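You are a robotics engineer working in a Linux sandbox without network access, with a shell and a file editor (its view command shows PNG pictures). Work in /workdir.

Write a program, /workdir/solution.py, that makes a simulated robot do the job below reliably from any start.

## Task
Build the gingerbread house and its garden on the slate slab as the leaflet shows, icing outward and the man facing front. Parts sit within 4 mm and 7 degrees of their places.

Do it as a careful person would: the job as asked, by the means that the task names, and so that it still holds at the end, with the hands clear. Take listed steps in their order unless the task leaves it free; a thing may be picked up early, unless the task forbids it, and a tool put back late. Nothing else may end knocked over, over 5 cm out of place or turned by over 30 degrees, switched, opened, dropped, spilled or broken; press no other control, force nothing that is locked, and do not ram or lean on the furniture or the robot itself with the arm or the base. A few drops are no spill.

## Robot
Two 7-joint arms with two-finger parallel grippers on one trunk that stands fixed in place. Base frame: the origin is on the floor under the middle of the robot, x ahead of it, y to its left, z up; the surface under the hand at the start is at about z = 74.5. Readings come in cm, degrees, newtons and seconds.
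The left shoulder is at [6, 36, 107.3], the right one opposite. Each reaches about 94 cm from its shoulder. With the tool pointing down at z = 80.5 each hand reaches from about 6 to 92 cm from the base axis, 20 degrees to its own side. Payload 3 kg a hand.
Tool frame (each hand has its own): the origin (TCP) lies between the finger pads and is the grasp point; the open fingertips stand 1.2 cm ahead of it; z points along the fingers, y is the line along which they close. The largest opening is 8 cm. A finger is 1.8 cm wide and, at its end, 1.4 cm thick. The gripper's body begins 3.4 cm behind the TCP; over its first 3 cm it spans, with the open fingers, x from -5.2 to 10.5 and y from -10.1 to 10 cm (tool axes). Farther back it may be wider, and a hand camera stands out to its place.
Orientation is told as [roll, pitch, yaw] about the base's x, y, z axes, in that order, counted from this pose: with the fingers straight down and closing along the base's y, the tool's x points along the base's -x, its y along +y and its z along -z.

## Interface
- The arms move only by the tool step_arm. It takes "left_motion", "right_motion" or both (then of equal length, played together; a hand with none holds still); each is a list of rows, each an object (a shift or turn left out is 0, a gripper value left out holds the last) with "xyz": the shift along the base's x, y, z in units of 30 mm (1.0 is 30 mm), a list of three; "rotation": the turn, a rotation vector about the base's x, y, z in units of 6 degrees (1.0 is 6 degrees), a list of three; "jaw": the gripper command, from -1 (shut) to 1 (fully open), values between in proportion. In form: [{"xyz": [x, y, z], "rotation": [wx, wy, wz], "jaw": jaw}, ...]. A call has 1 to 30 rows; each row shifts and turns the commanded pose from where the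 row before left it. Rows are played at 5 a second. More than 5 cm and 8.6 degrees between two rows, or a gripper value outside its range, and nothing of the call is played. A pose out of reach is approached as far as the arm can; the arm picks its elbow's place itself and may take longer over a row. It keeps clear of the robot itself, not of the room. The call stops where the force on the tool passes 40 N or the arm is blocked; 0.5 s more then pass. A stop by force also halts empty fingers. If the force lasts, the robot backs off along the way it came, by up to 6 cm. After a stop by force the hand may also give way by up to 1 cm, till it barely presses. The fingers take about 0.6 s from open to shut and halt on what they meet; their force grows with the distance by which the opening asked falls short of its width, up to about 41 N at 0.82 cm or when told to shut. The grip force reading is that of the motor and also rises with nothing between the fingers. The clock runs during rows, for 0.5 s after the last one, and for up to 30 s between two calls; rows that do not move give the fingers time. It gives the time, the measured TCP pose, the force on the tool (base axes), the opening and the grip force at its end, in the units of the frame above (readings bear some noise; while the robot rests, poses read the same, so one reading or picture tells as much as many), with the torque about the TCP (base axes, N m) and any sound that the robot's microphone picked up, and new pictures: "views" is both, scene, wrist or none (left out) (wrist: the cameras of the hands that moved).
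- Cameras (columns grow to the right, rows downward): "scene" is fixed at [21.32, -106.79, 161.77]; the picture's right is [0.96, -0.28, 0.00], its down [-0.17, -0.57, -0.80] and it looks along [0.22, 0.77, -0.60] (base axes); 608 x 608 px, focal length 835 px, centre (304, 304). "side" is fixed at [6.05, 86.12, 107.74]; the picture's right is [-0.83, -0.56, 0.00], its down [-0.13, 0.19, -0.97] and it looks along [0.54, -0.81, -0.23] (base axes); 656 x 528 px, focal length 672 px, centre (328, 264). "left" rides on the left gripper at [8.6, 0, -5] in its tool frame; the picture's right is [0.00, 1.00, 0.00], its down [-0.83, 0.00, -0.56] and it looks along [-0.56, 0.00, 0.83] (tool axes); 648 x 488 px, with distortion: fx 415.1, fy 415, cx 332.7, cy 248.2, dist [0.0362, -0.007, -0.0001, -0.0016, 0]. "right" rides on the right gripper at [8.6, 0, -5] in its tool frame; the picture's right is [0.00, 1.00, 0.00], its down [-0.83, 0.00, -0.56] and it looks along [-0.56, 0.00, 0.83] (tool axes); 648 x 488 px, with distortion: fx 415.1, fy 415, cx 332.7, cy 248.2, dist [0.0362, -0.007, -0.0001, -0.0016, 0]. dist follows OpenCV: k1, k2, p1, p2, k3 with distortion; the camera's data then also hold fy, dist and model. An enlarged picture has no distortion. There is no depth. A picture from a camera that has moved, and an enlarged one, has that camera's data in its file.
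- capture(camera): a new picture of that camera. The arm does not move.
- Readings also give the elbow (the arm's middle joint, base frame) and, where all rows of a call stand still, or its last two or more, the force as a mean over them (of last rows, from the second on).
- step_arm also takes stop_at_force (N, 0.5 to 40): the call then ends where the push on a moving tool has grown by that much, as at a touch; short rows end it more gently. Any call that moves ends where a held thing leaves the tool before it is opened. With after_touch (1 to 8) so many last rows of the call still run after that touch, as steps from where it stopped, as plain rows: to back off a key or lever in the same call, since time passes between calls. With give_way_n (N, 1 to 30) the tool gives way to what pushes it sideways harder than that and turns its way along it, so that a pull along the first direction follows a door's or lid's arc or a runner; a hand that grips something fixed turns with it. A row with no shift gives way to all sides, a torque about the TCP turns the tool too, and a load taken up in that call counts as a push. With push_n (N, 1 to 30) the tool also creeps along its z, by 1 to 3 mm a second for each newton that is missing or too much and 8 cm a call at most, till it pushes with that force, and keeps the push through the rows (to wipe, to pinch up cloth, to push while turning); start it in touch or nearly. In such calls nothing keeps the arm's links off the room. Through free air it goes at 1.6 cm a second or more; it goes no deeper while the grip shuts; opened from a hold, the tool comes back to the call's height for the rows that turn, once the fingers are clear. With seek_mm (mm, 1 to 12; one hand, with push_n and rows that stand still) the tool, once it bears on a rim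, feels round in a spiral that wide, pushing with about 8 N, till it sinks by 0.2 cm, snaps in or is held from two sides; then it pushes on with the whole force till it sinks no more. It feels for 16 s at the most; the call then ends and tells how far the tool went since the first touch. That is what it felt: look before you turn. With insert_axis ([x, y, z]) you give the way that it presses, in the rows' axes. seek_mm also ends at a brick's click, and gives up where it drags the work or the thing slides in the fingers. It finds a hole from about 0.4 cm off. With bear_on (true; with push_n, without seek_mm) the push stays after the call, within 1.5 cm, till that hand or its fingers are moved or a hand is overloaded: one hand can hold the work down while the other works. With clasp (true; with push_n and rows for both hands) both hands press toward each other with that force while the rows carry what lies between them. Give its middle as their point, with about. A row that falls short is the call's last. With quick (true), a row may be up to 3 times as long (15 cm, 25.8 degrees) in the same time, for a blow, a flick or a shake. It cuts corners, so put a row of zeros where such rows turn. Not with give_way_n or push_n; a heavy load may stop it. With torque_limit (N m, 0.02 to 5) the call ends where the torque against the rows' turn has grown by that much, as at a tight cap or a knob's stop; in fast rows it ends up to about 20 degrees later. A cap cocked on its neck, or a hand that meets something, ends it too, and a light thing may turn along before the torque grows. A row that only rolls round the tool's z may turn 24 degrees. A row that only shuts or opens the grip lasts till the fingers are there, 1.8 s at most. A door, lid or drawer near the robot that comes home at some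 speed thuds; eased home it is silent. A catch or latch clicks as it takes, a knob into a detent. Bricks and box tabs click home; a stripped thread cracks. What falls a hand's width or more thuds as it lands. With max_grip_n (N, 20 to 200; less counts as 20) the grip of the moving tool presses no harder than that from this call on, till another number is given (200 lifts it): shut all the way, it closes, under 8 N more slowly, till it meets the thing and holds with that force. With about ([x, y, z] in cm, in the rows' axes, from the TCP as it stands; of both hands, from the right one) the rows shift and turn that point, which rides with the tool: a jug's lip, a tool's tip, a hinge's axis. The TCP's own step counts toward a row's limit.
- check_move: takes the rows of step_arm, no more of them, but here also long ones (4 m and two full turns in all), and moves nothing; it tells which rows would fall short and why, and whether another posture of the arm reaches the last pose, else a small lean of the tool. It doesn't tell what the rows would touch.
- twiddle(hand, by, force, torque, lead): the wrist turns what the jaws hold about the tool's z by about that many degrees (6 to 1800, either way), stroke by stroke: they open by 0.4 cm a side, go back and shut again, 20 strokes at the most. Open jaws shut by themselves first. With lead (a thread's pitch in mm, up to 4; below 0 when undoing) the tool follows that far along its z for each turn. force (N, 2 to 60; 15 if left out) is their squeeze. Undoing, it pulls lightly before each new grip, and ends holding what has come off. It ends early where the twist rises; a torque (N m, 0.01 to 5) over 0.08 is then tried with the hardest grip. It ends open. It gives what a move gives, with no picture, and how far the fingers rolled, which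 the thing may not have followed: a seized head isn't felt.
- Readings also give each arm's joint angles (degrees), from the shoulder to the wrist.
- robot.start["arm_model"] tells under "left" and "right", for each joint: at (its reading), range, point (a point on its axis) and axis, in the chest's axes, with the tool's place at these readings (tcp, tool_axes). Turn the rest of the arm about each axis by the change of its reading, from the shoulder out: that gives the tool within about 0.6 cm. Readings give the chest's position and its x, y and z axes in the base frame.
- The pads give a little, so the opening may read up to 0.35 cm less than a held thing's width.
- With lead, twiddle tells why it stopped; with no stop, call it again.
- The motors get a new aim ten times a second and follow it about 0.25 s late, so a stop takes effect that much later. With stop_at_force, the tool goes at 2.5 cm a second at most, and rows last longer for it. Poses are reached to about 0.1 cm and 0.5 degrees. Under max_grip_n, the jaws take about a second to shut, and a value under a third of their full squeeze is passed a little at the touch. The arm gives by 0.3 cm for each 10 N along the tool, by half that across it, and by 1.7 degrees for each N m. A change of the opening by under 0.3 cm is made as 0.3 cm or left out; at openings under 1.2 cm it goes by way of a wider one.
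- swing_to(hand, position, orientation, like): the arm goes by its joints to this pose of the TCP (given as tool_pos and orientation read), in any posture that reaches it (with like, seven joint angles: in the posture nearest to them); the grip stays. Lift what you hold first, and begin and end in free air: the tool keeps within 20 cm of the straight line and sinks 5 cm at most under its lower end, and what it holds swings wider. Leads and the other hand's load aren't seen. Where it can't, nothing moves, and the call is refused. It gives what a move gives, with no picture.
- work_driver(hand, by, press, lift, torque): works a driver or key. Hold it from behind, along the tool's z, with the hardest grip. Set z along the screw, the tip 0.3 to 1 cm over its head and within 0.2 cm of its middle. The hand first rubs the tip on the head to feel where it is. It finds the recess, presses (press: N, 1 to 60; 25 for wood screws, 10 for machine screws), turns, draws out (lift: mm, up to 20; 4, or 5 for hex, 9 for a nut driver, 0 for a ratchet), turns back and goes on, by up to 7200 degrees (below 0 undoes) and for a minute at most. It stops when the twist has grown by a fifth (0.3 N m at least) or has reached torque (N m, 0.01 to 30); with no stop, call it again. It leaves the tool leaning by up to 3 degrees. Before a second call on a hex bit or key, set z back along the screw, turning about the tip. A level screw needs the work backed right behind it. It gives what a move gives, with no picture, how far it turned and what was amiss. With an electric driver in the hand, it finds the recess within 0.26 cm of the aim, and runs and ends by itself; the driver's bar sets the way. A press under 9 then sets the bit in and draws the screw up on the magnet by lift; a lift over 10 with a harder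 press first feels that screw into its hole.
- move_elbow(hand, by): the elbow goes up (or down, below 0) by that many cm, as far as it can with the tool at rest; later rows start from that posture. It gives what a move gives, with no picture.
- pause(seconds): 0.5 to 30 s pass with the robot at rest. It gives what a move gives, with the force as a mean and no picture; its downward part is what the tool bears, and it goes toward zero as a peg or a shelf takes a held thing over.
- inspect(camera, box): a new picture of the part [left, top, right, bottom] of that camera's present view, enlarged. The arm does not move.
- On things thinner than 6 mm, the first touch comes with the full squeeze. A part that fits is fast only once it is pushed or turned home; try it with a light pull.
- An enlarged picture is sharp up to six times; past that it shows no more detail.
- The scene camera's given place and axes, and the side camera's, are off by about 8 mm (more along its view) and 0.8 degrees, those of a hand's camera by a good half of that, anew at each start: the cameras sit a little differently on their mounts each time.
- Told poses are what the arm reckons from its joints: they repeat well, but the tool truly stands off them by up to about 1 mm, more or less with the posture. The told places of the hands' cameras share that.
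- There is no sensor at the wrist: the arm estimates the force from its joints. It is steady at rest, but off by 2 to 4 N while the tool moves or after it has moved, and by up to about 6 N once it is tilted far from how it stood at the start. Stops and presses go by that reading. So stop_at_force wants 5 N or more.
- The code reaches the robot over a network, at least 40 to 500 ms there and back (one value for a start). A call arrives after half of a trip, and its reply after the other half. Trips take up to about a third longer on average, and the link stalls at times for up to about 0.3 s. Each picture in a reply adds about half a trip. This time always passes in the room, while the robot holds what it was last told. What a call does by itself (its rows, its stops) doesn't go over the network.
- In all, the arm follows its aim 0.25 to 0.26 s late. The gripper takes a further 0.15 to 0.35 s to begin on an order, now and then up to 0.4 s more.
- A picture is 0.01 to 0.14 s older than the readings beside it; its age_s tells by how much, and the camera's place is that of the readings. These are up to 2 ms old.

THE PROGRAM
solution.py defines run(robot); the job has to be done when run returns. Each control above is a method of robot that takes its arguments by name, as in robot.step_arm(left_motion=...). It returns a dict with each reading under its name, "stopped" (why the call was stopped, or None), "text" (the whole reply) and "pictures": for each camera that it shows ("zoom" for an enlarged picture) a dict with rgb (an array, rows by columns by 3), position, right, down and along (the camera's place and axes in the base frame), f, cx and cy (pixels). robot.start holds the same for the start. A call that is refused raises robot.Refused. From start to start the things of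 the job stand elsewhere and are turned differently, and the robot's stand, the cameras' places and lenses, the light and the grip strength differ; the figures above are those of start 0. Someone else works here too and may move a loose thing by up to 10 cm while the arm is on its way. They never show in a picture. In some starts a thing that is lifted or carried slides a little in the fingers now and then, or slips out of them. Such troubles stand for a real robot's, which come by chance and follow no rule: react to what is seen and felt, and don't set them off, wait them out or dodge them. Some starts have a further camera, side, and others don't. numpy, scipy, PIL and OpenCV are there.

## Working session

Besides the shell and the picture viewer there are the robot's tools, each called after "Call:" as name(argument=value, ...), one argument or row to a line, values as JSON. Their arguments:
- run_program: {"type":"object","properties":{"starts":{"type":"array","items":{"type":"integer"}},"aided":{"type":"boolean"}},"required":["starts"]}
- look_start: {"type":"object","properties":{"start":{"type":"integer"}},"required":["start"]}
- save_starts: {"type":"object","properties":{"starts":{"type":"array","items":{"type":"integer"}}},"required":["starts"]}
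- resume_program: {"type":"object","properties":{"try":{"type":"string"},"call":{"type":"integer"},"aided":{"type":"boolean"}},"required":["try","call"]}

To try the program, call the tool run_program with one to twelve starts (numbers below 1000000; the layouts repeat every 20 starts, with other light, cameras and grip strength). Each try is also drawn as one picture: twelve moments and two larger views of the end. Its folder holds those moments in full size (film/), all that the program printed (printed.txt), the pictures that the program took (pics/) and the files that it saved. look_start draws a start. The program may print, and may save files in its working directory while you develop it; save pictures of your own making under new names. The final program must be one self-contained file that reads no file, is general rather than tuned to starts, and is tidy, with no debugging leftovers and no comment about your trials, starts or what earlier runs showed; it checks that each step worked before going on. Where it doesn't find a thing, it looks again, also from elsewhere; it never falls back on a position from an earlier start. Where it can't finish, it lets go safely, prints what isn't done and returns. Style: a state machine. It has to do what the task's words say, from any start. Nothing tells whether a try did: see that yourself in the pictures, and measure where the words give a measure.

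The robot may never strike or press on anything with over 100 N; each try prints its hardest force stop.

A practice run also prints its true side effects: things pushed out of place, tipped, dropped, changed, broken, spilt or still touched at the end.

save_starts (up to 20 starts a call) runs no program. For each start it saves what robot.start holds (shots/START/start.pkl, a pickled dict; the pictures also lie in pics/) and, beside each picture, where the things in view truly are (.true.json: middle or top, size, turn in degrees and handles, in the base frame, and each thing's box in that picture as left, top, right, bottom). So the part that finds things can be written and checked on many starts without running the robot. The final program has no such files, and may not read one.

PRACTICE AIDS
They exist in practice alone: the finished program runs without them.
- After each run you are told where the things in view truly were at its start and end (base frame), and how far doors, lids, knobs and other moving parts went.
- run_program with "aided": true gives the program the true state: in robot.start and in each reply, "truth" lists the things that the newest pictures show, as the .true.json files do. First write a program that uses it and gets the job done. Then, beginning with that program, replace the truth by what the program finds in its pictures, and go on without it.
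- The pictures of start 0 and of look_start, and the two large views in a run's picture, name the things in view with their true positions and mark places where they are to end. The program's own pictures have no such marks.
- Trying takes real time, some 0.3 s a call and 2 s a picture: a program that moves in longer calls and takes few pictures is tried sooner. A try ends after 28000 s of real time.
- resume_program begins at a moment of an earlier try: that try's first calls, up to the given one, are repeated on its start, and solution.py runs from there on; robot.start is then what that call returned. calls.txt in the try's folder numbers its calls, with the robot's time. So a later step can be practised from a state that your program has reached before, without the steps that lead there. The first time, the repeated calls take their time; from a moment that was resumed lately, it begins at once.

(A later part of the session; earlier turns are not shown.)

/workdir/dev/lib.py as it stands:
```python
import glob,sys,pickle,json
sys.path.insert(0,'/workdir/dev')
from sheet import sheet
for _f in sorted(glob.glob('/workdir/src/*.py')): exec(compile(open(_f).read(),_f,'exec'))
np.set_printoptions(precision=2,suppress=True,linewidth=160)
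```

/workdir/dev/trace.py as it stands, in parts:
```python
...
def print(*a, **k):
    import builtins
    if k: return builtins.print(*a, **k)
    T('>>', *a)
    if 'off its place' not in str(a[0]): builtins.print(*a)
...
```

```bash
cd /workdir && cat src/g_job.py dev/trace.py dev/tools.py dev/show.py
```

```text
# ---------------------------------------------------------------- the job

@dataclass(eq=False)
class Step:
    """One part to be set in: its place in the slab's frame, and the height at which it first touches."""
    name: str
    kind: str
    place: np.ndarray
    engagement: float
    part: Thing = None
    tries: int = 0


def leaflet_steps():
    steps = [Step(f"{side} wall", "wall", WALL_PLACES[side], CLIP_HEIGHT) for side in SIDES]
    steps += [Step("door gable", "door gable", shift(y=-2), 6.0),
              Step("plain gable", "plain gable", shift(y=7) @ turn("z", 180), 6.0)]
    steps += [Step(f"{side} roof", "roof", ROOF_PLACES[side], 0.8) for side in SIDES]
    steps += [Step("candy stick", "stick", STICK_PLACE, 0.8)]
    steps += [Step(f"{side} short tree", "short tree", TREE_PLACES[side], CLIP_HEIGHT) for side in SIDES]
    steps += [Step(f"{side} tall tree", "tall tree", TREE_PLACES[side] @ turn("z", 90), 6.0) for side in SIDES]
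    return steps + [Step("man", "man", MAN_PLACE, CLIP_HEIGHT), Step("fence", "fence", FENCE_PLACE, CLIP_HEIGHT)]


def misplacement(thing, target):
    """By how many cm and degrees a part is off a place."""
    if thing.kind == "stick":
        angle = np.degrees(np.arccos(min(1.0, abs(thing.pose[:3, 1] @ target[:3, 1]))))
    else:
        angle = min(gap(thing.pose, pose)[1] for pose in equivalents(thing.kind, target))
    return np.linalg.norm(thing.middle - apply(target, thing.shape.middle)), angle


class Builder:
    """The state machine. Each state is a method that returns the next state."""

    HOVER = 1.2
    MAX_TRIES = 7

    def __init__(self, robot):
        self.robot = robot
        self.arms = [Arm(robot, side) for side in SIDES]
        self.steps = leaflet_steps()
        self.slab = self.leaflet = self.step = self.part = self.plan = None
        self.loose = []
        self.helper_pose = None

    # ---- what is known

    @property
    def placed(self):
        return [step.part for step in self.steps if step.part]

    def things(self, but=None):
        return [t for t in [self.slab, self.leaflet] + self.placed + self.loose if t and t is not but]

    def other(self, arm):
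        return self.arms[arm is self.arms[0]]

    def target(self):
        return self.slab.pose @ self.step.place

    def shift_slab(self, pose):
        change = pose @ inverse(self.slab.pose)
        for thing in [self.slab] + self.placed:
            thing.pose = change @ thing.pose

    # ---- moving

    def try_travel(self, arm, goal):
        for start, end, joints in routes(arm, self.other(arm), goal, self.things(but=arm.held)):
            if gap(start, arm.aim)[0] > 0.01 and not arm.move(start):
                raise Trouble(f"the {arm.side} hand was stopped on its way up")
            if arm.swing(end, joints):
                if gap(end, goal)[0] > 0.01 and not arm.move(goal, 2.0):
                    raise Trouble(f"the {arm.side} hand was stopped on its way down")
                return True
        return False

    def park(self, arm):
        outward = np.sign(arm.chain.shoulder[1])
        return any(self.try_travel(arm, shift(x, y * outward, 110) @ FINGERS_DOWN) for x, y in ((40, 42), (45, 30)))

    def travel(self, arm, goal):
        """Goes to the pose by a clear way, with the other arm moved aside if need be."""
        if arm.chain.solve(goal) is None:
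            return False
        other = self.other(arm)
        return (self.try_travel(arm, goal) or (self.park(other) and self.try_travel(arm, goal))
                or (self.park(arm) and self.try_travel(arm, goal)))

    # ---- looking

    def photo(self, arm, box=None):
        if box is None:
            picture = self.robot.capture(camera=arm.side)["pictures"][arm.side]
        else:
            picture = self.robot.inspect(camera=arm.side, box=box)["pictures"]["zoom"]
        fingers = [(solid, arm.pose) for solid in finger_solids(round(arm.opening, 2))]
        return View(picture, arm.camera_pose(picture), fingers + self.other(arm).solids(), arm.cast)

    def close_up(self, arm, thing, margin=2.5):
        """An enlarged picture of the thing and its surroundings."""
        lens = self.robot.start["pictures"][arm.side]
        view = View(lens, arm.pose @ CAMERA_PLACE @ arm.mount, [], arm.cast)
        pixels = view.project(apply(thing.pose, thing.shape.skin))
        extent = np.ptp(pixels, axis=0) + 2 * margin * view.focal / np.linalg.norm(thing.middle - view.eye)
        size = view.size * np.clip((extent / view.size).max(), 0.25, 1.0)
        corner = np.clip((pixels.min(0) + pixels.max(0) - size) / 2, 0, view.size - size)
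        return self.photo(arm, [int(value) for value in (*corner, *(corner + size))])

    def face(self, arm, thing):
        """Brings the arm's camera to where it sees the thing well."""
        other = self.other(arm)
        travel = self.try_travel if other.held else self.travel
        return any(travel(arm, tool) for tool in islice(viewpoints(arm, other, thing, self.things(but=thing)), 12))

    def anchor(self, views):
        """Corrects the common pose of these pictures by the slab in them; tells how well it showed."""
        seen, merit = refine(self.slab, views, self.things(but=self.slab), (0.15, 0.15, 0.15, 0.25, 0.25, 0.3))
        for view in views if merit > CONVINCING else []:
            view.pose = self.slab.pose @ inverse(seen.pose) @ view.pose
        return merit

    def calibrate(self, arm):
        """Finds how the camera sits on the hand, from pictures of the slab and of the hand's fingers."""
        side, records = np.sign(arm.chain.shoulder[1]), []
        for azimuth, elevation in ((-75, 55), (0, 60), (-30, 80), (-50, 65), (20, 70), (-100, 60)):
            if len(records) < 3 and self.travel(arm, looking(self.slab.middle, 35, azimuth * side, elevation)):
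                view = self.photo(arm)
                slab, merit = refine(self.slab, [view], [], (0.7, 0.7, 0.6, 0.8, 0.8, 1.2))
                if merit < CONVINCING:
                    raise Trouble("the slab is not where it was seen")
                top = slab.shape.spots["grey"][slab.shape.spots["grey"][:, 1, 2] > 0.9, 0]
                arm.cast = np.median(view.lookup(view.tint, apply(slab.pose, top)), axis=0)
                view.hands = []
                fingers = fit(Shape(finger_solids(round(arm.opening, 2)), step=0.15), arm.pose, [view],
                              (0.4, 0.4, 0.4, 0.6, 0.6, 0.6), pivot=arm.pose)
                records.append((view.pose @ inverse(arm.mount), inverse(view.pose) @ slab.pose,
                                arm.pose, inverse(view.pose) @ fingers.pose))

        def slab_at(values):
            return moved(self.slab.pose, values[:3]) @ turn("z", values[3])

        def misses(values):
            found = [values[:6] / 0.6, [(slab_at(values[6:])[2, 3] - TABLE_HEIGHT - SLAB_THICKNESS) / 0.1]]
            for told, slab, tool, fingers in records:
                camera = told @ twist(values[:6])
                found.append(difference(slab_at(values[6:]), camera @ slab) / (0.1, 0.1, 0.1, 0.25, 0.25, 0.25))
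                found.append(untwist(inverse(tool) @ camera @ fingers) / (0.12, 0.04, 0.12, 1, 3, 1))
            return np.concatenate(found)

        solution = least_squares(misses, np.zeros(10), loss="soft_l1")
        if len(records) < 2 or np.abs(solution.fun).max() > 8:
            raise Trouble(f"the pictures of the {arm.side} camera don't agree")
        arm.mount = twist(solution.x[:6])
        self.slab.pose = slab_at(solution.x[6:])

    # ---- states

    def find_slab(self):
        for y, arm in product((0, 25, -25), self.arms):
            if self.travel(arm, looking((50, y, TABLE_HEIGHT), 48, -20 * np.sign(arm.chain.shoulder[1]), 68)):
                found = identify(["slab"], laid_out, [self.photo(arm)], [], 1.0)
                if found:
                    pose = laid_out("slab")[0]
                    pose = moved(turn("z", heading(found[0].pose[:3, 0])) @ pose, (*found[0].pose[:2, 3], 0))
                    self.slab = Thing("slab", pose)
                    self.leaflet = self.leaflet or Thing("leaflet", pose)
                    return self.calibrate_cameras
        raise Trouble("the slab is not to be seen")

    def calibrate_cameras(self):
        for arm in self.arms:
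            self.calibrate(arm)
        return self.survey

    def survey(self):
        wanted = [step.kind for step in self.steps if not step.part]
        views = []
        for arm, side in zip(self.arms, SIDES.values()):
            centre, count = apply(self.slab.pose, (32 * side, 1, 2)), len(views)
            for azimuth, elevation in ((0, 48), (45, 58), (0, 58), (-30, 60), (0, 70)):
                if len(views) < count + 2 and self.travel(arm, looking(centre, 42, azimuth * side, elevation)):
                    views.append(self.photo(arm))
        self.loose = []
        self.loose = identify(wanted, laid_out, views, self.things())
        return self.choose

    def choose(self):
        self.step = next((step for step in self.steps if not step.part), None)
        if not self.step:
            return self.finish
        self.step.tries += 1
        if self.step.tries > self.MAX_TRIES:
            return self.finish
        parts = [thing for thing in self.loose if thing.kind == self.step.kind]
        if not parts:
            return self.survey
        self.part = min(parts, key=lambda thing: thing.middle[0])
        return self.locate

    def locate(self):
        part = self.part
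        arms = sorted(self.arms, key=lambda arm: np.linalg.norm(part.middle - arm.chain.shoulder))
        arm = next((arm for arm in arms if self.face(arm, part)), None)
        if not arm:
            raise Trouble(f"no camera can get a view of the {part.kind}")
        lean = 5.0 if part.kind == "roof" else 1.0
        seen, merit = refine(part, [self.close_up(arm, part)], self.things(but=part), (0.4, 0.4, lean / 12, lean, lean, 3))
        if merit < CONVINCING:
            return self.survey
        part.pose = seen.pose
        self.plan = plan_transfer(self.arms, part, self.target(), self.step.engagement, self.things(but=part))
        if not self.plan:
            raise Trouble(f"no grip fits the {part.kind}")
        return self.pick

    def pick(self):
        arm, grip, part = self.plan.arm, self.plan.grip, self.part
        arm.set_jaws(grip.opening(2.0))
        if not self.travel(arm, part.pose @ grip.pose @ shift(z=-APPROACH)):
            raise Trouble(f"there is no way to the {part.kind}")
        seen, merit = refine(part, [self.photo(arm)], self.things(but=part), (0.25, 0.25, 0.08, 0.5, 0.5, 1.5))
        if merit < CONVINCING:
            return self.choose
        part.pose = seen.pose
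        tool = part.pose @ grip.pose
        if not (arm.move(tool @ shift(z=-APPROACH + 0.5)) and arm.move(tool, 0.5, stop_at_force=9)):
            raise Trouble(f"the fingers met something at the {part.kind}")
        arm.set_jaws(0)
        if abs(arm.opening - grip.width) > 0.45:
            raise Trouble(f"the fingers did not close on the {part.kind}")
        arm.held, arm.in_hand = part, inverse(grip.pose)
        if not arm.move(moved(arm.aim, 2 * UP), 0.5, stop_at_force=15):
            raise Trouble(f"the {part.kind} does not come free")
        return self.aim

    def hover(self, height):
        return moved(self.plan.target, height * UP) @ inverse(self.plan.arm.in_hand)

    def aim(self):
        arm, part = self.plan.arm, self.part
        helper, height = self.other(arm), self.step.engagement + self.HOVER
        if not self.travel(arm, self.hover(height)):
            raise Trouble("there is no way to the slab")
        self.face(helper, part)
        for _ in range(3):
            own, beside = [self.photo(arm)], [self.photo(helper), self.close_up(helper, part)]
            merits = self.anchor(own), self.anchor(beside)
            if max(merits) < CONVINCING:
                raise Trouble("the slab is not where it was")
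            self.helper_pose = beside[0].pose
            seen, merit = refine(part, own + beside[1:], self.things(but=part), (0.4, 0.12, 0.4, 1, 4, 1), arm.pose)
            if merit < CONVINCING:
                raise Trouble(f"the {part.kind} is not seen in the fingers")
            arm.in_hand = inverse(arm.pose) @ seen.pose
            distance, angle = gap(arm.pose, self.hover(height))
            arm.move(self.hover(height), 0.5)
            if distance < 0.35 and angle < 2.5:
                return self.insert
        raise Trouble(f"the {part.kind} does not stay still in the fingers")

    def insert(self):
        arm = self.plan.arm
        arm.move(self.hover(self.step.engagement - 0.6), 0.25, stop_at_force=7)
        arm.move(self.hover(self.plan.drop + 0.5), 0.4, stop_at_force=7)
        arm.move(self.hover(self.plan.drop), 0.12, stop_at_force=7)
        if self.part.pose[2, 3] - self.plan.target[2, 3] > self.plan.drop + 0.3:
            raise Trouble(f"the {self.part.kind} does not go in")
        return self.release

    def release(self):
        arm = self.plan.arm
        arm.held = None
        arm.set_jaws(self.plan.grip.opening(1.0))
        arm.move(arm.aim @ shift(z=-APPROACH), 1.0)
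        self.part.pose = self.plan.target
        return self.check

    def check(self):
        arm, part = self.plan.arm, self.part
        own, beside = self.photo(arm), self.close_up(self.other(arm), part)
        self.anchor([own])
        beside.pose = self.helper_pose
        seen, merit = refine(part, [own, beside], self.things(but=part), (0.25, 0.25, 0.25, 2.5, 2.5, 2.5))
        distance, angle = misplacement(seen, self.target())
        print(f"{self.step.name}: {10 * distance:.1f} mm and {angle:.1f} degrees off its place")
        if merit < CONVINCING or distance > 0.3 or angle > 4:
            raise Trouble(f"the {self.step.name} is not in its place")
        part.pose = seen.pose
        self.loose.remove(part)
        self.step.part = part
        return self.choose

    def finish(self):
        for arm in self.arms:
            self.park(arm)
        missing = [step.name for step in self.steps if not step.part]
        print("Not done: " + ", ".join(missing) if missing else "The house and its garden are built.")

    def run(self):
        state = self.find_slab
        while state:
            try:
                state = state()
            except Trouble as trouble:
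                print(f"Trouble: {trouble}")
                return


def run(robot):
    Builder(robot).run()


# ======== dev only
import pickle, time, sys, traceback
np.set_printoptions(precision=2, suppress=True, linewidth=200)
_T = open('trace.txt', 'w'); _LOG = dict(views=[], fits=[]); _B = []; _t0 = time.time()
def T(*a): print(*a, file=_T, flush=True)
def print(*a, **k):
    import builtins
    if k: return builtins.print(*a, **k)
    T('>>', *a)
    if 'off its place' not in str(a[0]): builtins.print(*a)
_photo = Builder.photo
def photo(self, arm, box=None):
    v = _photo(self, arm, box); v.index = len(_LOG['views'])
    _LOG['views'].append(dict(side=arm.side, box=box, pose=v.pose, focal=v.focal, centre=v.centre, dist=v.distortion, cast=v.cast,
        poses={a.side: a.pose for a in self.arms}, openings={a.side: a.opening for a in self.arms}, joints={a.side: a.joints for a in self.arms}, state=_B[-1] if _B else ''))
    return v
Builder.photo = photo
_refine = refine
def refine(thing, views, others, spread, pivot=None):
    f, m = _refine(thing, views, others, spread, pivot)
    if sys._getframe(1).f_code.co_name not in ('identify', '<listcomp>'):
        T(f'   fit#{len(_LOG["fits"])} {thing.kind} v{[v.index for v in views]} merit {m:.2f}', difference(thing.pose, f.pose) if pivot is None else ('tool', untwist(inverse(pivot) @ f.pose @ inverse(thing.pose) @ pivot)))
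        _LOG['fits'].append(dict(kind=thing.kind, pose=thing.pose, result=f.pose, merit=m, views=[(v.index, v.pose) for v in views], others=[(t.kind, t.pose) for t in others], spread=spread, pivot=pivot))
    return f, m
_identify = identify
def identify(kinds, rests, views, known, *a, **k):
    t = time.time(); F = _identify(kinds, rests, views, known, *a, **k)
    T(f'   identify#{len(_LOG["fits"])} v{[v.index for v in views]} {len(F)}/{len(kinds)} {time.time()-t:.0f}s', '; '.join(f'{x.kind} {x.middle.round(1)} {x.merit:.2f}' for x in F))
    _LOG['fits'].append(dict(kinds=list(kinds), rests=rests.__name__, views=[(v.index, v.pose) for v in views], others=[(t.kind, t.pose) for t in known], found=[(t.kind, t.pose) for t in F]))
    return F
_plan = plan_transfer
def plan_transfer(arms, part, target, *a, **k):
    t = time.time(); P = _plan(arms, part, target, *a, **k)
    if P: T('   plan', P.arm.side, P.grip.pose[:3, 3], 'w', P.grip.width, 'tilt', round(tilt(part.pose @ P.grip.pose)), round(tilt(P.target @ P.grip.pose)), 'drop', P.drop, 'cost', round(P.cost, 1), f'{time.time()-t:.0f}s')
    else: T('   no plan', f'{time.time()-t:.0f}s')
    return P
_finish = Arm.finish
def finish(self, reply, aim):
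    self.clock = reply['clock']; _LOG['clock'] = reply['clock']
    extra = [l for l in reply['text'].split('\n') if 'sound' in l.lower() or 'heard' in l.lower()]
    if reply['stopped'] or extra: T('   STOP', self.side, reply['stopped'], extra, reply[self.side + '_ft_force'], reply[self.side + '_tool_pos'], 'w', reply[self.side + '_grip_width'])
    try: return _finish(self, reply, aim)
    finally:
        d = gap(self.pose, aim)
        if not reply['stopped'] and (d[0] > .25 or d[1] > 1): T('   SHORT', self.side, np.round(d, 2), self.joints, reply['text'][:150].replace('\n', ' ') if 'short' in reply['text'] else '')
Arm.finish = finish
_jaws = Arm.set_jaws
def set_jaws(self, opening):
    _jaws(self, opening)
    if opening == 0: T('   closed', self.opening)
Arm.set_jaws = set_jaws
class _Robot:
    def __init__(s, r): s.r = r; s.n = 0; s.start = r.start; s.Refused = r.Refused
    def __getattr__(s, k):
        def call(**a):
            s.n += 1
            try: return getattr(s.r, k)(**a)
            except s.r.Refused as e:
                T('   REFUSED', k, str(e)[:200]); raise
        return call
def _wrap(name):
    f = getattr(Builder, name)
    def g(self, *a):
        _B.append(name); T(f'{name} [{self.step.name if self.step else ""}] call {self.robot.n} t {_LOG.get("clock")} real {time.time()-_t0:.0f}')
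        return f(self, *a)
    g.__name__ = name; setattr(Builder, name, g)
import inspect as _i
_names = list(Builder.__dict__)
for _n in _names[_names.index('find_slab'):]:
    if callable(getattr(Builder, _n)) and _n not in ('run', 'hover') and not _n.startswith('_') and Builder.__dict__[_n].__code__.co_argcount == 1: _wrap(_n)
def run(robot):
    b = Builder(_Robot(robot))
    try: b.run()
    except Exception: T(traceback.format_exc()); raise
    finally:
        T('mounts', [untwist(a.mount) for a in b.arms], 'slab', b.slab and untwist(b.slab.pose))
        pickle.dump(_LOG, open('log.pkl', 'wb'))
from lib import *
import time
NAMES={'slate slab':'slab','gingerbread wall':'wall','gingerbread door gable':'door gable','gingerbread plain gable':'plain gable','short biscuit tree':'short tree','tall biscuit tree':'tall tree','gingerbread roof':'roof','gingerbread man':'man','chocolate biscuit fence':'fence','candy stick':'stick'}
def true_things(truth):
    out=[]
    for t in truth:
        k=NAMES.get(t['name'])
        if not k: continue
        z={'slab':75.9,'stick':t['centre'][2]}.get(k,75.3)
        out.append(Thing(k,shift(*t['centre'][:2],z)@turn('z',t['yaw']+(90 if k=='stick' else 0)*0)))
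    return out
class FakeArm(Arm):
    def __init__(s,pose,opening,mount=np.eye(4)): s.pose,s.opening,s.mount=pose,opening,mount
def view_of(l,mount=np.eye(4),cast=np.array([.08,.07])):
    arms={s:FakeArm(l['poses'][s],l['openings'][s],mount) for s in l['poses']}
    own=arms[l['side']]
    hands=[(s,own.pose) for s in finger_solids(round(own.opening,2))]+[x for s,a in arms.items() if a is not own for x in a.solids()]
    return View(l['pic'],own.camera_pose(l['pic']),hands,cast)
def overlay(view,things,k=1,others=True):
    im=cv2.resize(view.rgb.astype('u1'),None,fx=k,fy=k,interpolation=cv2.INTER_CUBIC)
    for t in things:
        bl=[s for o in things if o is not t and o.kind!='slab' for s in o.solids()] if others else []
        c,o,_=visible_edges(t.shape,t.pose,view,bl)
        for p,oo in zip((view.project(apply(t.pose,t.shape.edges[c,0]))+.5)*k-.5,o):
            cv2.circle(im,tuple(np.round(p*16).astype(int)),14 if k<2 else 20,(0,255,255) if oo else (255,0,255),-1,cv2.LINE_AA,4)
    return im
def crop(im,view,thing,k=1,pad=15):
    p=view.project(apply(thing.pose,thing.shape.skin))*k
    a=np.maximum(p.min(0)-pad,0).astype(int); b=(p.max(0)+pad).astype(int)
    return im[a[1]:b[1],a[0]:b[0]]
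def old_log(path):
    out={}
    for l in pickle.load(open(path,'rb')):
        def P(p,R): T=np.eye(4); T[:3,:3]=R; T[:3,3]=p; return T
        o='left' if l[1]=='right' else 'right'
        d=dict(tag=l[0],side=l[1],pic=l[4],poses={l[1]:P(l[2],l[3])},openings={l[1]:8.0})
        if len(l)>5: d['poses'][o]=P(l[5],l[6]); d['openings']={'left':l[7],'right':l[8]}
        out[l[0]]=d
    return out
def start_data(i):
    s=pickle.load(open(f'/workdir/shots/{i}/start.pkl','rb')); T={}
    for f in sorted(glob.glob(f'/workdir/shots/{i}/pics/*.true.json')):
        for t in json.load(open(f))['things']: T.setdefault((t['name'],tuple(t['centre'])),t)
    class R: start=s
    arms={k:Arm(R,k) for k in SIDES}
    L=[dict(tag='start',side=k,pic=s['pictures'][k],poses={k:a.pose for k,a in arms.items()},openings={k:8.0 for k in arms}) for k in arms]
    return s,list(T.values()),L
PAL={'brown':(200,100,20),'green':(0,220,0),'red':(255,0,0),'yellow':(255,255,0),'grey':(80,80,120),'white':(255,255,255)}
def classes(v):
    im=np.zeros(v.rgb.shape)
    for k in('grey','brown','green','yellow','red','white'):
        a=v.colours[k][...,None]; im=im*(1-a)+a*PAL[k]
    return im.astype('u1')
class Try:
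    def __init__(s,name):
        s.dir=glob.glob(f'/workdir/runs/{name}*')[0]; s.log=pickle.load(open(s.dir+'/log.pkl','rb'))
        s.files=[f for f in sorted(glob.glob(s.dir+'/pics/*.png'),key=lambda f:int(f.split('/')[-1].split('_')[0])) if not f.split('/')[-1].startswith('000_')]
        s.files=s.files[len(s.files)-len(s.log['views']):]
    def view(s,i,pose=None):
        d=s.log['views'][i]; rgb=cv2.imread(s.files[i])[...,::-1]
        pic=dict(rgb=rgb,f=d['focal'][0],fy=d['focal'][1],cx=d['centre'][0]+.5,cy=d['centre'][1]+.5,dist=d['dist'])
        o='left' if d['side']=='right' else 'right'
        hands=[(x,d['poses'][d['side']]) for x in finger_solids(round(d['openings'][d['side']],2))]+FakeArm(d['poses'][o],d['openings'][o]).solids()
        v=View(pic,d['pose'] if pose is None else pose,hands,d['cast']); v.index=i; return v
    def fit(s,n):
        f=s.log['fits'][n]; return f,[s.view(i,p) for i,p in f['views']],[Thing(k,p) for k,p in f['others']]
    def show(s,n,k=1):
        f,V,O=s.fit(n); T=[Thing(f['kind'],f['result'])] if 'kind' in f else [Thing(*x) for x in f['found']]
        ims=[]
        for v in V:
            im=cv2.resize(v.rgb.astype('u1'),None,fx=k,fy=k,interpolation=cv2.INTER_CUBIC)
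            for t in T:
                c,o,_=visible_edges(t.shape,t.pose,v,blockers_for(t,O))
                for p,oo in zip((v.project(apply(t.pose,t.shape.edges[c,0]))+.5)*k-.5,o):
                    cv2.circle(im,tuple(np.round(p*16).astype(int)),16,(0,255,255) if oo else (255,0,255),-1,cv2.LINE_AA,4)
            ims.append(im)
        return ims
    def builder(s,i,n):
        st=pickle.load(open(f"/workdir/shots/{int(s.dir.split('start')[-1].split('_')[0])%20}/start.pkl",'rb'))
        class R: start=st
        B=Builder(R); d=s.log['views'][i]
        for a in B.arms: a.pose=a.aim=d['poses'][a.side]; a.opening=d['openings'][a.side]; a.joints=d['joints'][a.side] if 'joints' in d else a.chain.solve(a.pose)
        f,V,O=s.fit(n); O+=[Thing(f['kind'],f['result'])]
        B.slab=[t for t in O if t.kind=='slab'][0]; B.leaflet=[t for t in O if t.kind=='leaflet'][0]; B.loose=[t for t in O if t.kind not in('slab','leaflet')]
        return B
from tools import *
# show.py RUN cols scale f12 v13 ...
R=Try(sys.argv[1]); ims=[];lab=[]
for a in sys.argv[4:]:
    x=R.show(int(a[1:])) if a[0]=='f' else [R.view(int(a[1:])).rgb.astype('u1')]
    ims+=x; lab+=[a]*len(x)
sheet(ims,'/tmp/s.png',int(sys.argv[2]),lab,float(sys.argv[3]))
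```

```bash
cd /workdir && ls runs runs/009_start0 && cat runs/009_start0/trace.txt | cut -c1-900 | tail -40
```

```text
runs:
002_start0
003_start0
004_start0
005_start0
006_start0
007_start1
007_start7
008_start0
009_start0
009_start1

runs/009_start0:
calls.txt
film
film.png
log.pkl
pics
printed.txt
solution.py
trace.txt
find_slab [] call 0 t None real 0
   identify#0 v[0] 1/1 1s slab [49.3  3.6 75.9] 0.53
calibrate_cameras [] call 3 t 5.4 real 5
   fit#1 slab v[1] merit 0.48 [ 0.02  0.45  0.09  0.14  0.33 -0.1 ]
   fit#2 slab v[2] merit 0.50 [ 0.22 -0.02  0.1  -0.26  0.33 -0.1 ]
   fit#3 slab v[3] merit 0.60 [ 0.12  0.12  0.17 -0.39  0.49 -0.01]
   fit#4 slab v[4] merit 0.57 [ 0.3   0.89 -0.26  0.57 -0.32 -0.2 ]
   fit#5 slab v[5] merit 0.53 [ 0.83 -0.05 -0.31 -0.24 -0.47 -0.18]
   fit#6 slab v[6] merit 0.61 [ 0.67  0.29 -0.62 -0.18 -0.56 -0.13]
survey [] call 16 t 29.9 real 24
   identify#7 v[7, 8, 9, 10] 13/13 12s roof [ 45.2 -22.4  76.5] 0.70; roof [ 40.6 -38.4  76.4] 0.70; short tree [41.4 43.9 78.3] 0.69; short tree [48.4 44.4 78.3] 0.69; man [ 63.2 -22.   78.8] 0.61; fence [ 63.8 -32.   77. ] 0.59; wall [42.  32.4 78.2] 0.59; wall [49.  32.9 78.2] 0.52; stick [ 57.1 -27.3  76.6] 0.52; tall tree [55.9 44.8 79.3] 0.50; tall tree [64.  45.3 79.2] 0.50; door gable [56.6 33.3 80.9] 0.50; plain gable [64.6 33.8 80.8] 0.46
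choose [] call 24 t 43.5 real 46
locate [left wall] call 24 t 43.5 real 46
   fit#8 wall v[11] merit 0.75 [ 0.1   0.05  0.05  0.13 -0.55 -0.18]
   plan left [ 0.   -0.    5.05] w 0.7 tilt 0 0 drop 0.05 cost 1.5 3s
pick [left wall] call 26 t 59.6 real 60
   fit#9 wall v[12] merit 0.71 [-0.11  0.01  0.04  0.11 -0.02 -0.03]
   closed 0.66
aim [left wall] call 33 t 78.2 real 74
   fit#10 slab v[13] merit 0.66 [-0.15 -0.03  0.1  -0.06  0.43 -0.24]
   fit#11 slab v[14, 15] merit 0.53 [ 0.    0.1  -0.03  0.21  0.14  0.13]
   fit#12 wall v[13, 15] merit 0.74 ('tool', array([-0.11,  0.02,  0.03, -0.43, -0.  ,  0.27]))
insert [left wall] call 41 t 90.6 real 92
   STOP left stopped in row 8 (left hand): the force on the tool changed by as much as was asked; the commanded pose now lies on the row's line, as far along as the tool got [] [0.8, 0.4, 3.5] [51.83, 8.65, 81.96] w 0.59
   STOP left stopped in row 2 (left hand): the force on the tool changed by as much as was asked; the commanded pose now lies on the row's line, as far along as the tool got [] [0.3, 0.3, 1.3] [51.83, 8.63, 81.96] w 0.59
   STOP left stopped in row 5 (left hand): the force on the tool changed by as much as was asked; the commanded pose now lies on the row's line, as far along as the tool got [] [0.0, 1.0, 0.6] [51.84, 8.63, 81.96] w 0.59
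>> Trouble: the wall does not go in
mounts [array([ 0.13,  0.06,  0.24, -0.2 ,  0.38, -0.03]), array([-0.12, -0.19, -0.66,  0.54,  0.32, -0.07])] slab [ 49.84   3.98  75.87   0.     0.   -84.31]
```

```bash
cd /workdir && cat runs/009_start0/printed.txt | head -30; sed -n 25,60p runs/009_start0/calls.txt | cut -c1-220; ls runs/009_start0/film
```

```text
Trouble: the wall does not go in
25 59.6 s swing_to
26 60.0 s inspect
27 66.9 s step_arm
28 69.3 s swing_to
29 69.8 s capture
30 71.2 s step_arm
31 73.9 s step_arm
32 76.2 s step_arm
33 78.2 s step_arm
34 79.8 s step_arm
35 82.4 s swing_to
36 84.1 s step_arm
37 87.2 s swing_to
38 87.5 s capture
39 88.2 s capture
40 88.8 s inspect
41 90.6 s step_arm
42 93.1 s step_arm
43 94.7 s step_arm
44 96.7 s step_arm
00_0s.png
01_5s.png
02_17s.png
03_23s.png
04_30s.png
05_36s.png
06_60s.png
07_67s.png
08_74s.png
09_80s.png
10_93s.png
11_97s.png
```

```bash
cd /workdir && export PYTHONPATH=dev:$PYTHONPATH && python3 dev/show.py 009_start0 2 1 f12 v14 && cat runs/009_start1/trace.txt | cut -c1-200 | tail -62
```

```text
   fit#21 wall v[23, 24] merit 0.63 [-0.03 -0.06  0.02  0.03  0.06 -0.22]
>> right wall: 0.7 mm and 0.2 degrees off its place
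choose [right wall] call 73 t 129.1 real 146
locate [door gable] call 73 t 129.1 real 146
   fit#22 door gable v[25] merit 0.67 [ 0.06  0.03 -0.02 -0.06 -0.35 -0.15]
   plan left [0.   0.   9.85] w 0.7 tilt 0 0 drop 0.05 cost 1.1 2s
pick [door gable] call 75 t 132.7 real 152
   fit#23 door gable v[26] merit 0.75 [-0.1  -0.08  0.   -0.01  0.34  0.04]
   closed 0.66
aim [door gable] call 83 t 148.8 real 165
   fit#24 slab v[27] merit 0.60 [-0.17 -0.14 -0.05 -0.17  0.06 -0.06]
   fit#25 slab v[28, 29] merit 0.57 [ 0.04 -0.01 -0.06 -0.18  0.23 -0.06]
   fit#26 door gable v[27, 29] merit 0.61 ('tool', array([ 0.15,  0.1 ,  0.12, -0.41,  0.21, -0.18]))
insert [door gable] call 91 t 160.4 real 183
release [door gable] call 94 t 167.7 real 193
check [door gable] call 96 t 170.6 real 196
   fit#27 slab v[30] merit 0.63 [-0.15 -0.13 -0.07 -0.14  0.07 -0.09]
   fit#28 door gable v[30, 31] merit 0.56 [ 0.03 -0.04 -0.02  0.05 -0.21 -0.3 ]
>> door gable: 0.5 mm and 0.4 degrees off its place
choose [door gable] call 98 t 170.6 real 197
locate [plain gable] call 98 t 170.6 real 197
   fit#29 plain gable v[32] merit 0.67 [ 0.07 -0.04 -0.1  -0.33  0.03 -0.35]
   plan left [ 0.74 -0.    9.24] w 0.7 tilt 15 15 drop 0.05 cost 1.7 4s
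pick [plain gable] call 101 t 175.5 real 206
   fit#30 plain gable v[33] merit 0.76 [-0.08 -0.    0.03  0.23  0.1  -0.16]
   closed 0.66
aim [plain gable] call 109 t 193.2 real 220
   fit#31 slab v[34] merit 0.56 [-0.15 -0.13  0.01 -0.13 -0.27 -0.06]
   fit#32 slab v[35, 36] merit 0.57 [ 0.02  0.   -0.09 -0.06  0.07  0.06]
   fit#33 plain gable v[34, 36] merit 0.72 ('tool', array([ 0.26,  0.19,  0.1 , -0.41,  0.45, -0.4 ]))
insert [plain gable] call 117 t 204.7 real 239
release [plain gable] call 120 t 211.9 real 251
check [plain gable] call 122 t 214.7 real 254
   fit#34 slab v[37] merit 0.52 [-0.14 -0.11 -0.    0.08 -0.03 -0.08]
   fit#35 plain gable v[37, 38] merit 0.65 [-0.09 -0.09  0.    0.04 -0.15 -0.06]
>> plain gable: 1.5 mm and 0.2 degrees off its place
choose [plain gable] call 124 t 214.7 real 255
locate [left roof] call 124 t 214.7 real 255
   fit#36 roof v[39] merit 0.70 [ 0.02  0.03 -0.    0.1  -0.22 -0.03]
   plan right [ 0.22 -0.    2.32] w 1.7 tilt 15 25 drop 0.05 cost 1.8 1s
pick [left roof] call 126 t 217.9 real 259
   fit#37 roof v[40] merit 0.71 [-0.01  0.    0.01  0.09  0.07 -0.03]
   closed 1.65
aim [left roof] call 133 t 231.9 real 270
   fit#38 slab v[41] merit 0.59 [-0.02 -0.04 -0.04 -0.02 -0.09 -0.04]
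   fit#39 slab v[42, 43] merit 0.53 [-0.06 -0.18  0.02  0.06  0.41 -0.08]
   fit#40 roof v[41, 43] merit 0.47 ('tool', array([-0.04, -0.01, -0.03, -0.02,  1.83,  0.34]))
insert [left roof] call 143 t 248.3 real 292
release [left roof] call 146 t 253.1 real 298
check [left roof] call 148 t 256.1 real 301
   fit#41 slab v[44] merit 0.59 [-0.07 -0.04  0.02  0.03 -0.17 -0.03]
   fit#42 roof v[44, 45] merit 0.52 [-0.08 -0.06  0.04 -0.18 -0.43  0.19]
>> left roof: 1.1 mm and 0.5 degrees off its place
choose [left roof] call 150 t 256.1 real 303
locate [right roof] call 150 t 256.1 real 303
   fit#43 roof v[46] merit 0.78 [ 0.09  0.06 -0.17  0.28 -0.2   0.  ]
   plan right [-0.22  0.    2.32] w 1.7 tilt 15 25 drop 0.05 cost 1.8 2s
pick [right roof] call 152 t 260.0 real 308
   fit#44 roof v[47] merit 0.73 [ 0.01  0.   -0.03  0.09 -0.12 -0.17]
   closed 0.0
>> Trouble: the fingers did not close on the roof
mounts [array([-0.35,  0.21, -0.52, -0.03, -0.26, -0.08]), array([ 0.08, -0.35, -0.23, -0.49,  0.1 ,  0.15])] slab [ 56.63 -11.99  75.9   -0.    -0.   -98.98]
```

View /tmp/s.png

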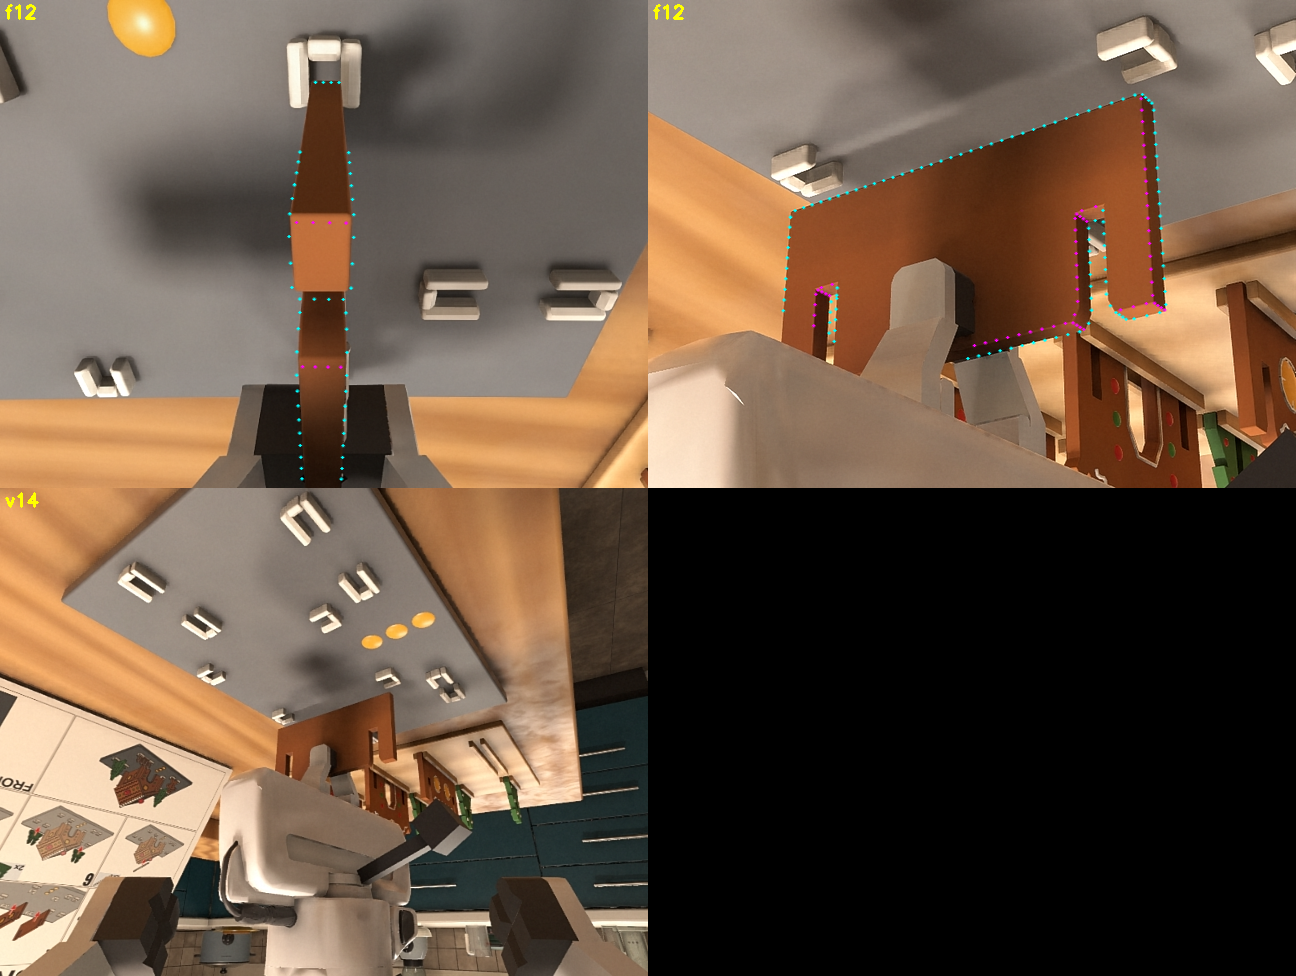

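```bash
cd /workdir && python3 -c "
from PIL import Image
a=[Image.open(f'runs/009_start0/film/{n}') for n in ('09_80s.png','10_93s.png','11_97s.png')]
print(a[0].size)
W=sum(i.size[0] for i in a); im=Image.new('RGB',(W,a[0].size[1])); x=0
for i in a: im.paste(i,(x,0)); x+=i.size[0]
im.save('/tmp/s.png'); print(Image.open('runs/009_start0/film.png').size)"
```

```text
(640, 400)
(1280, 1000)
```

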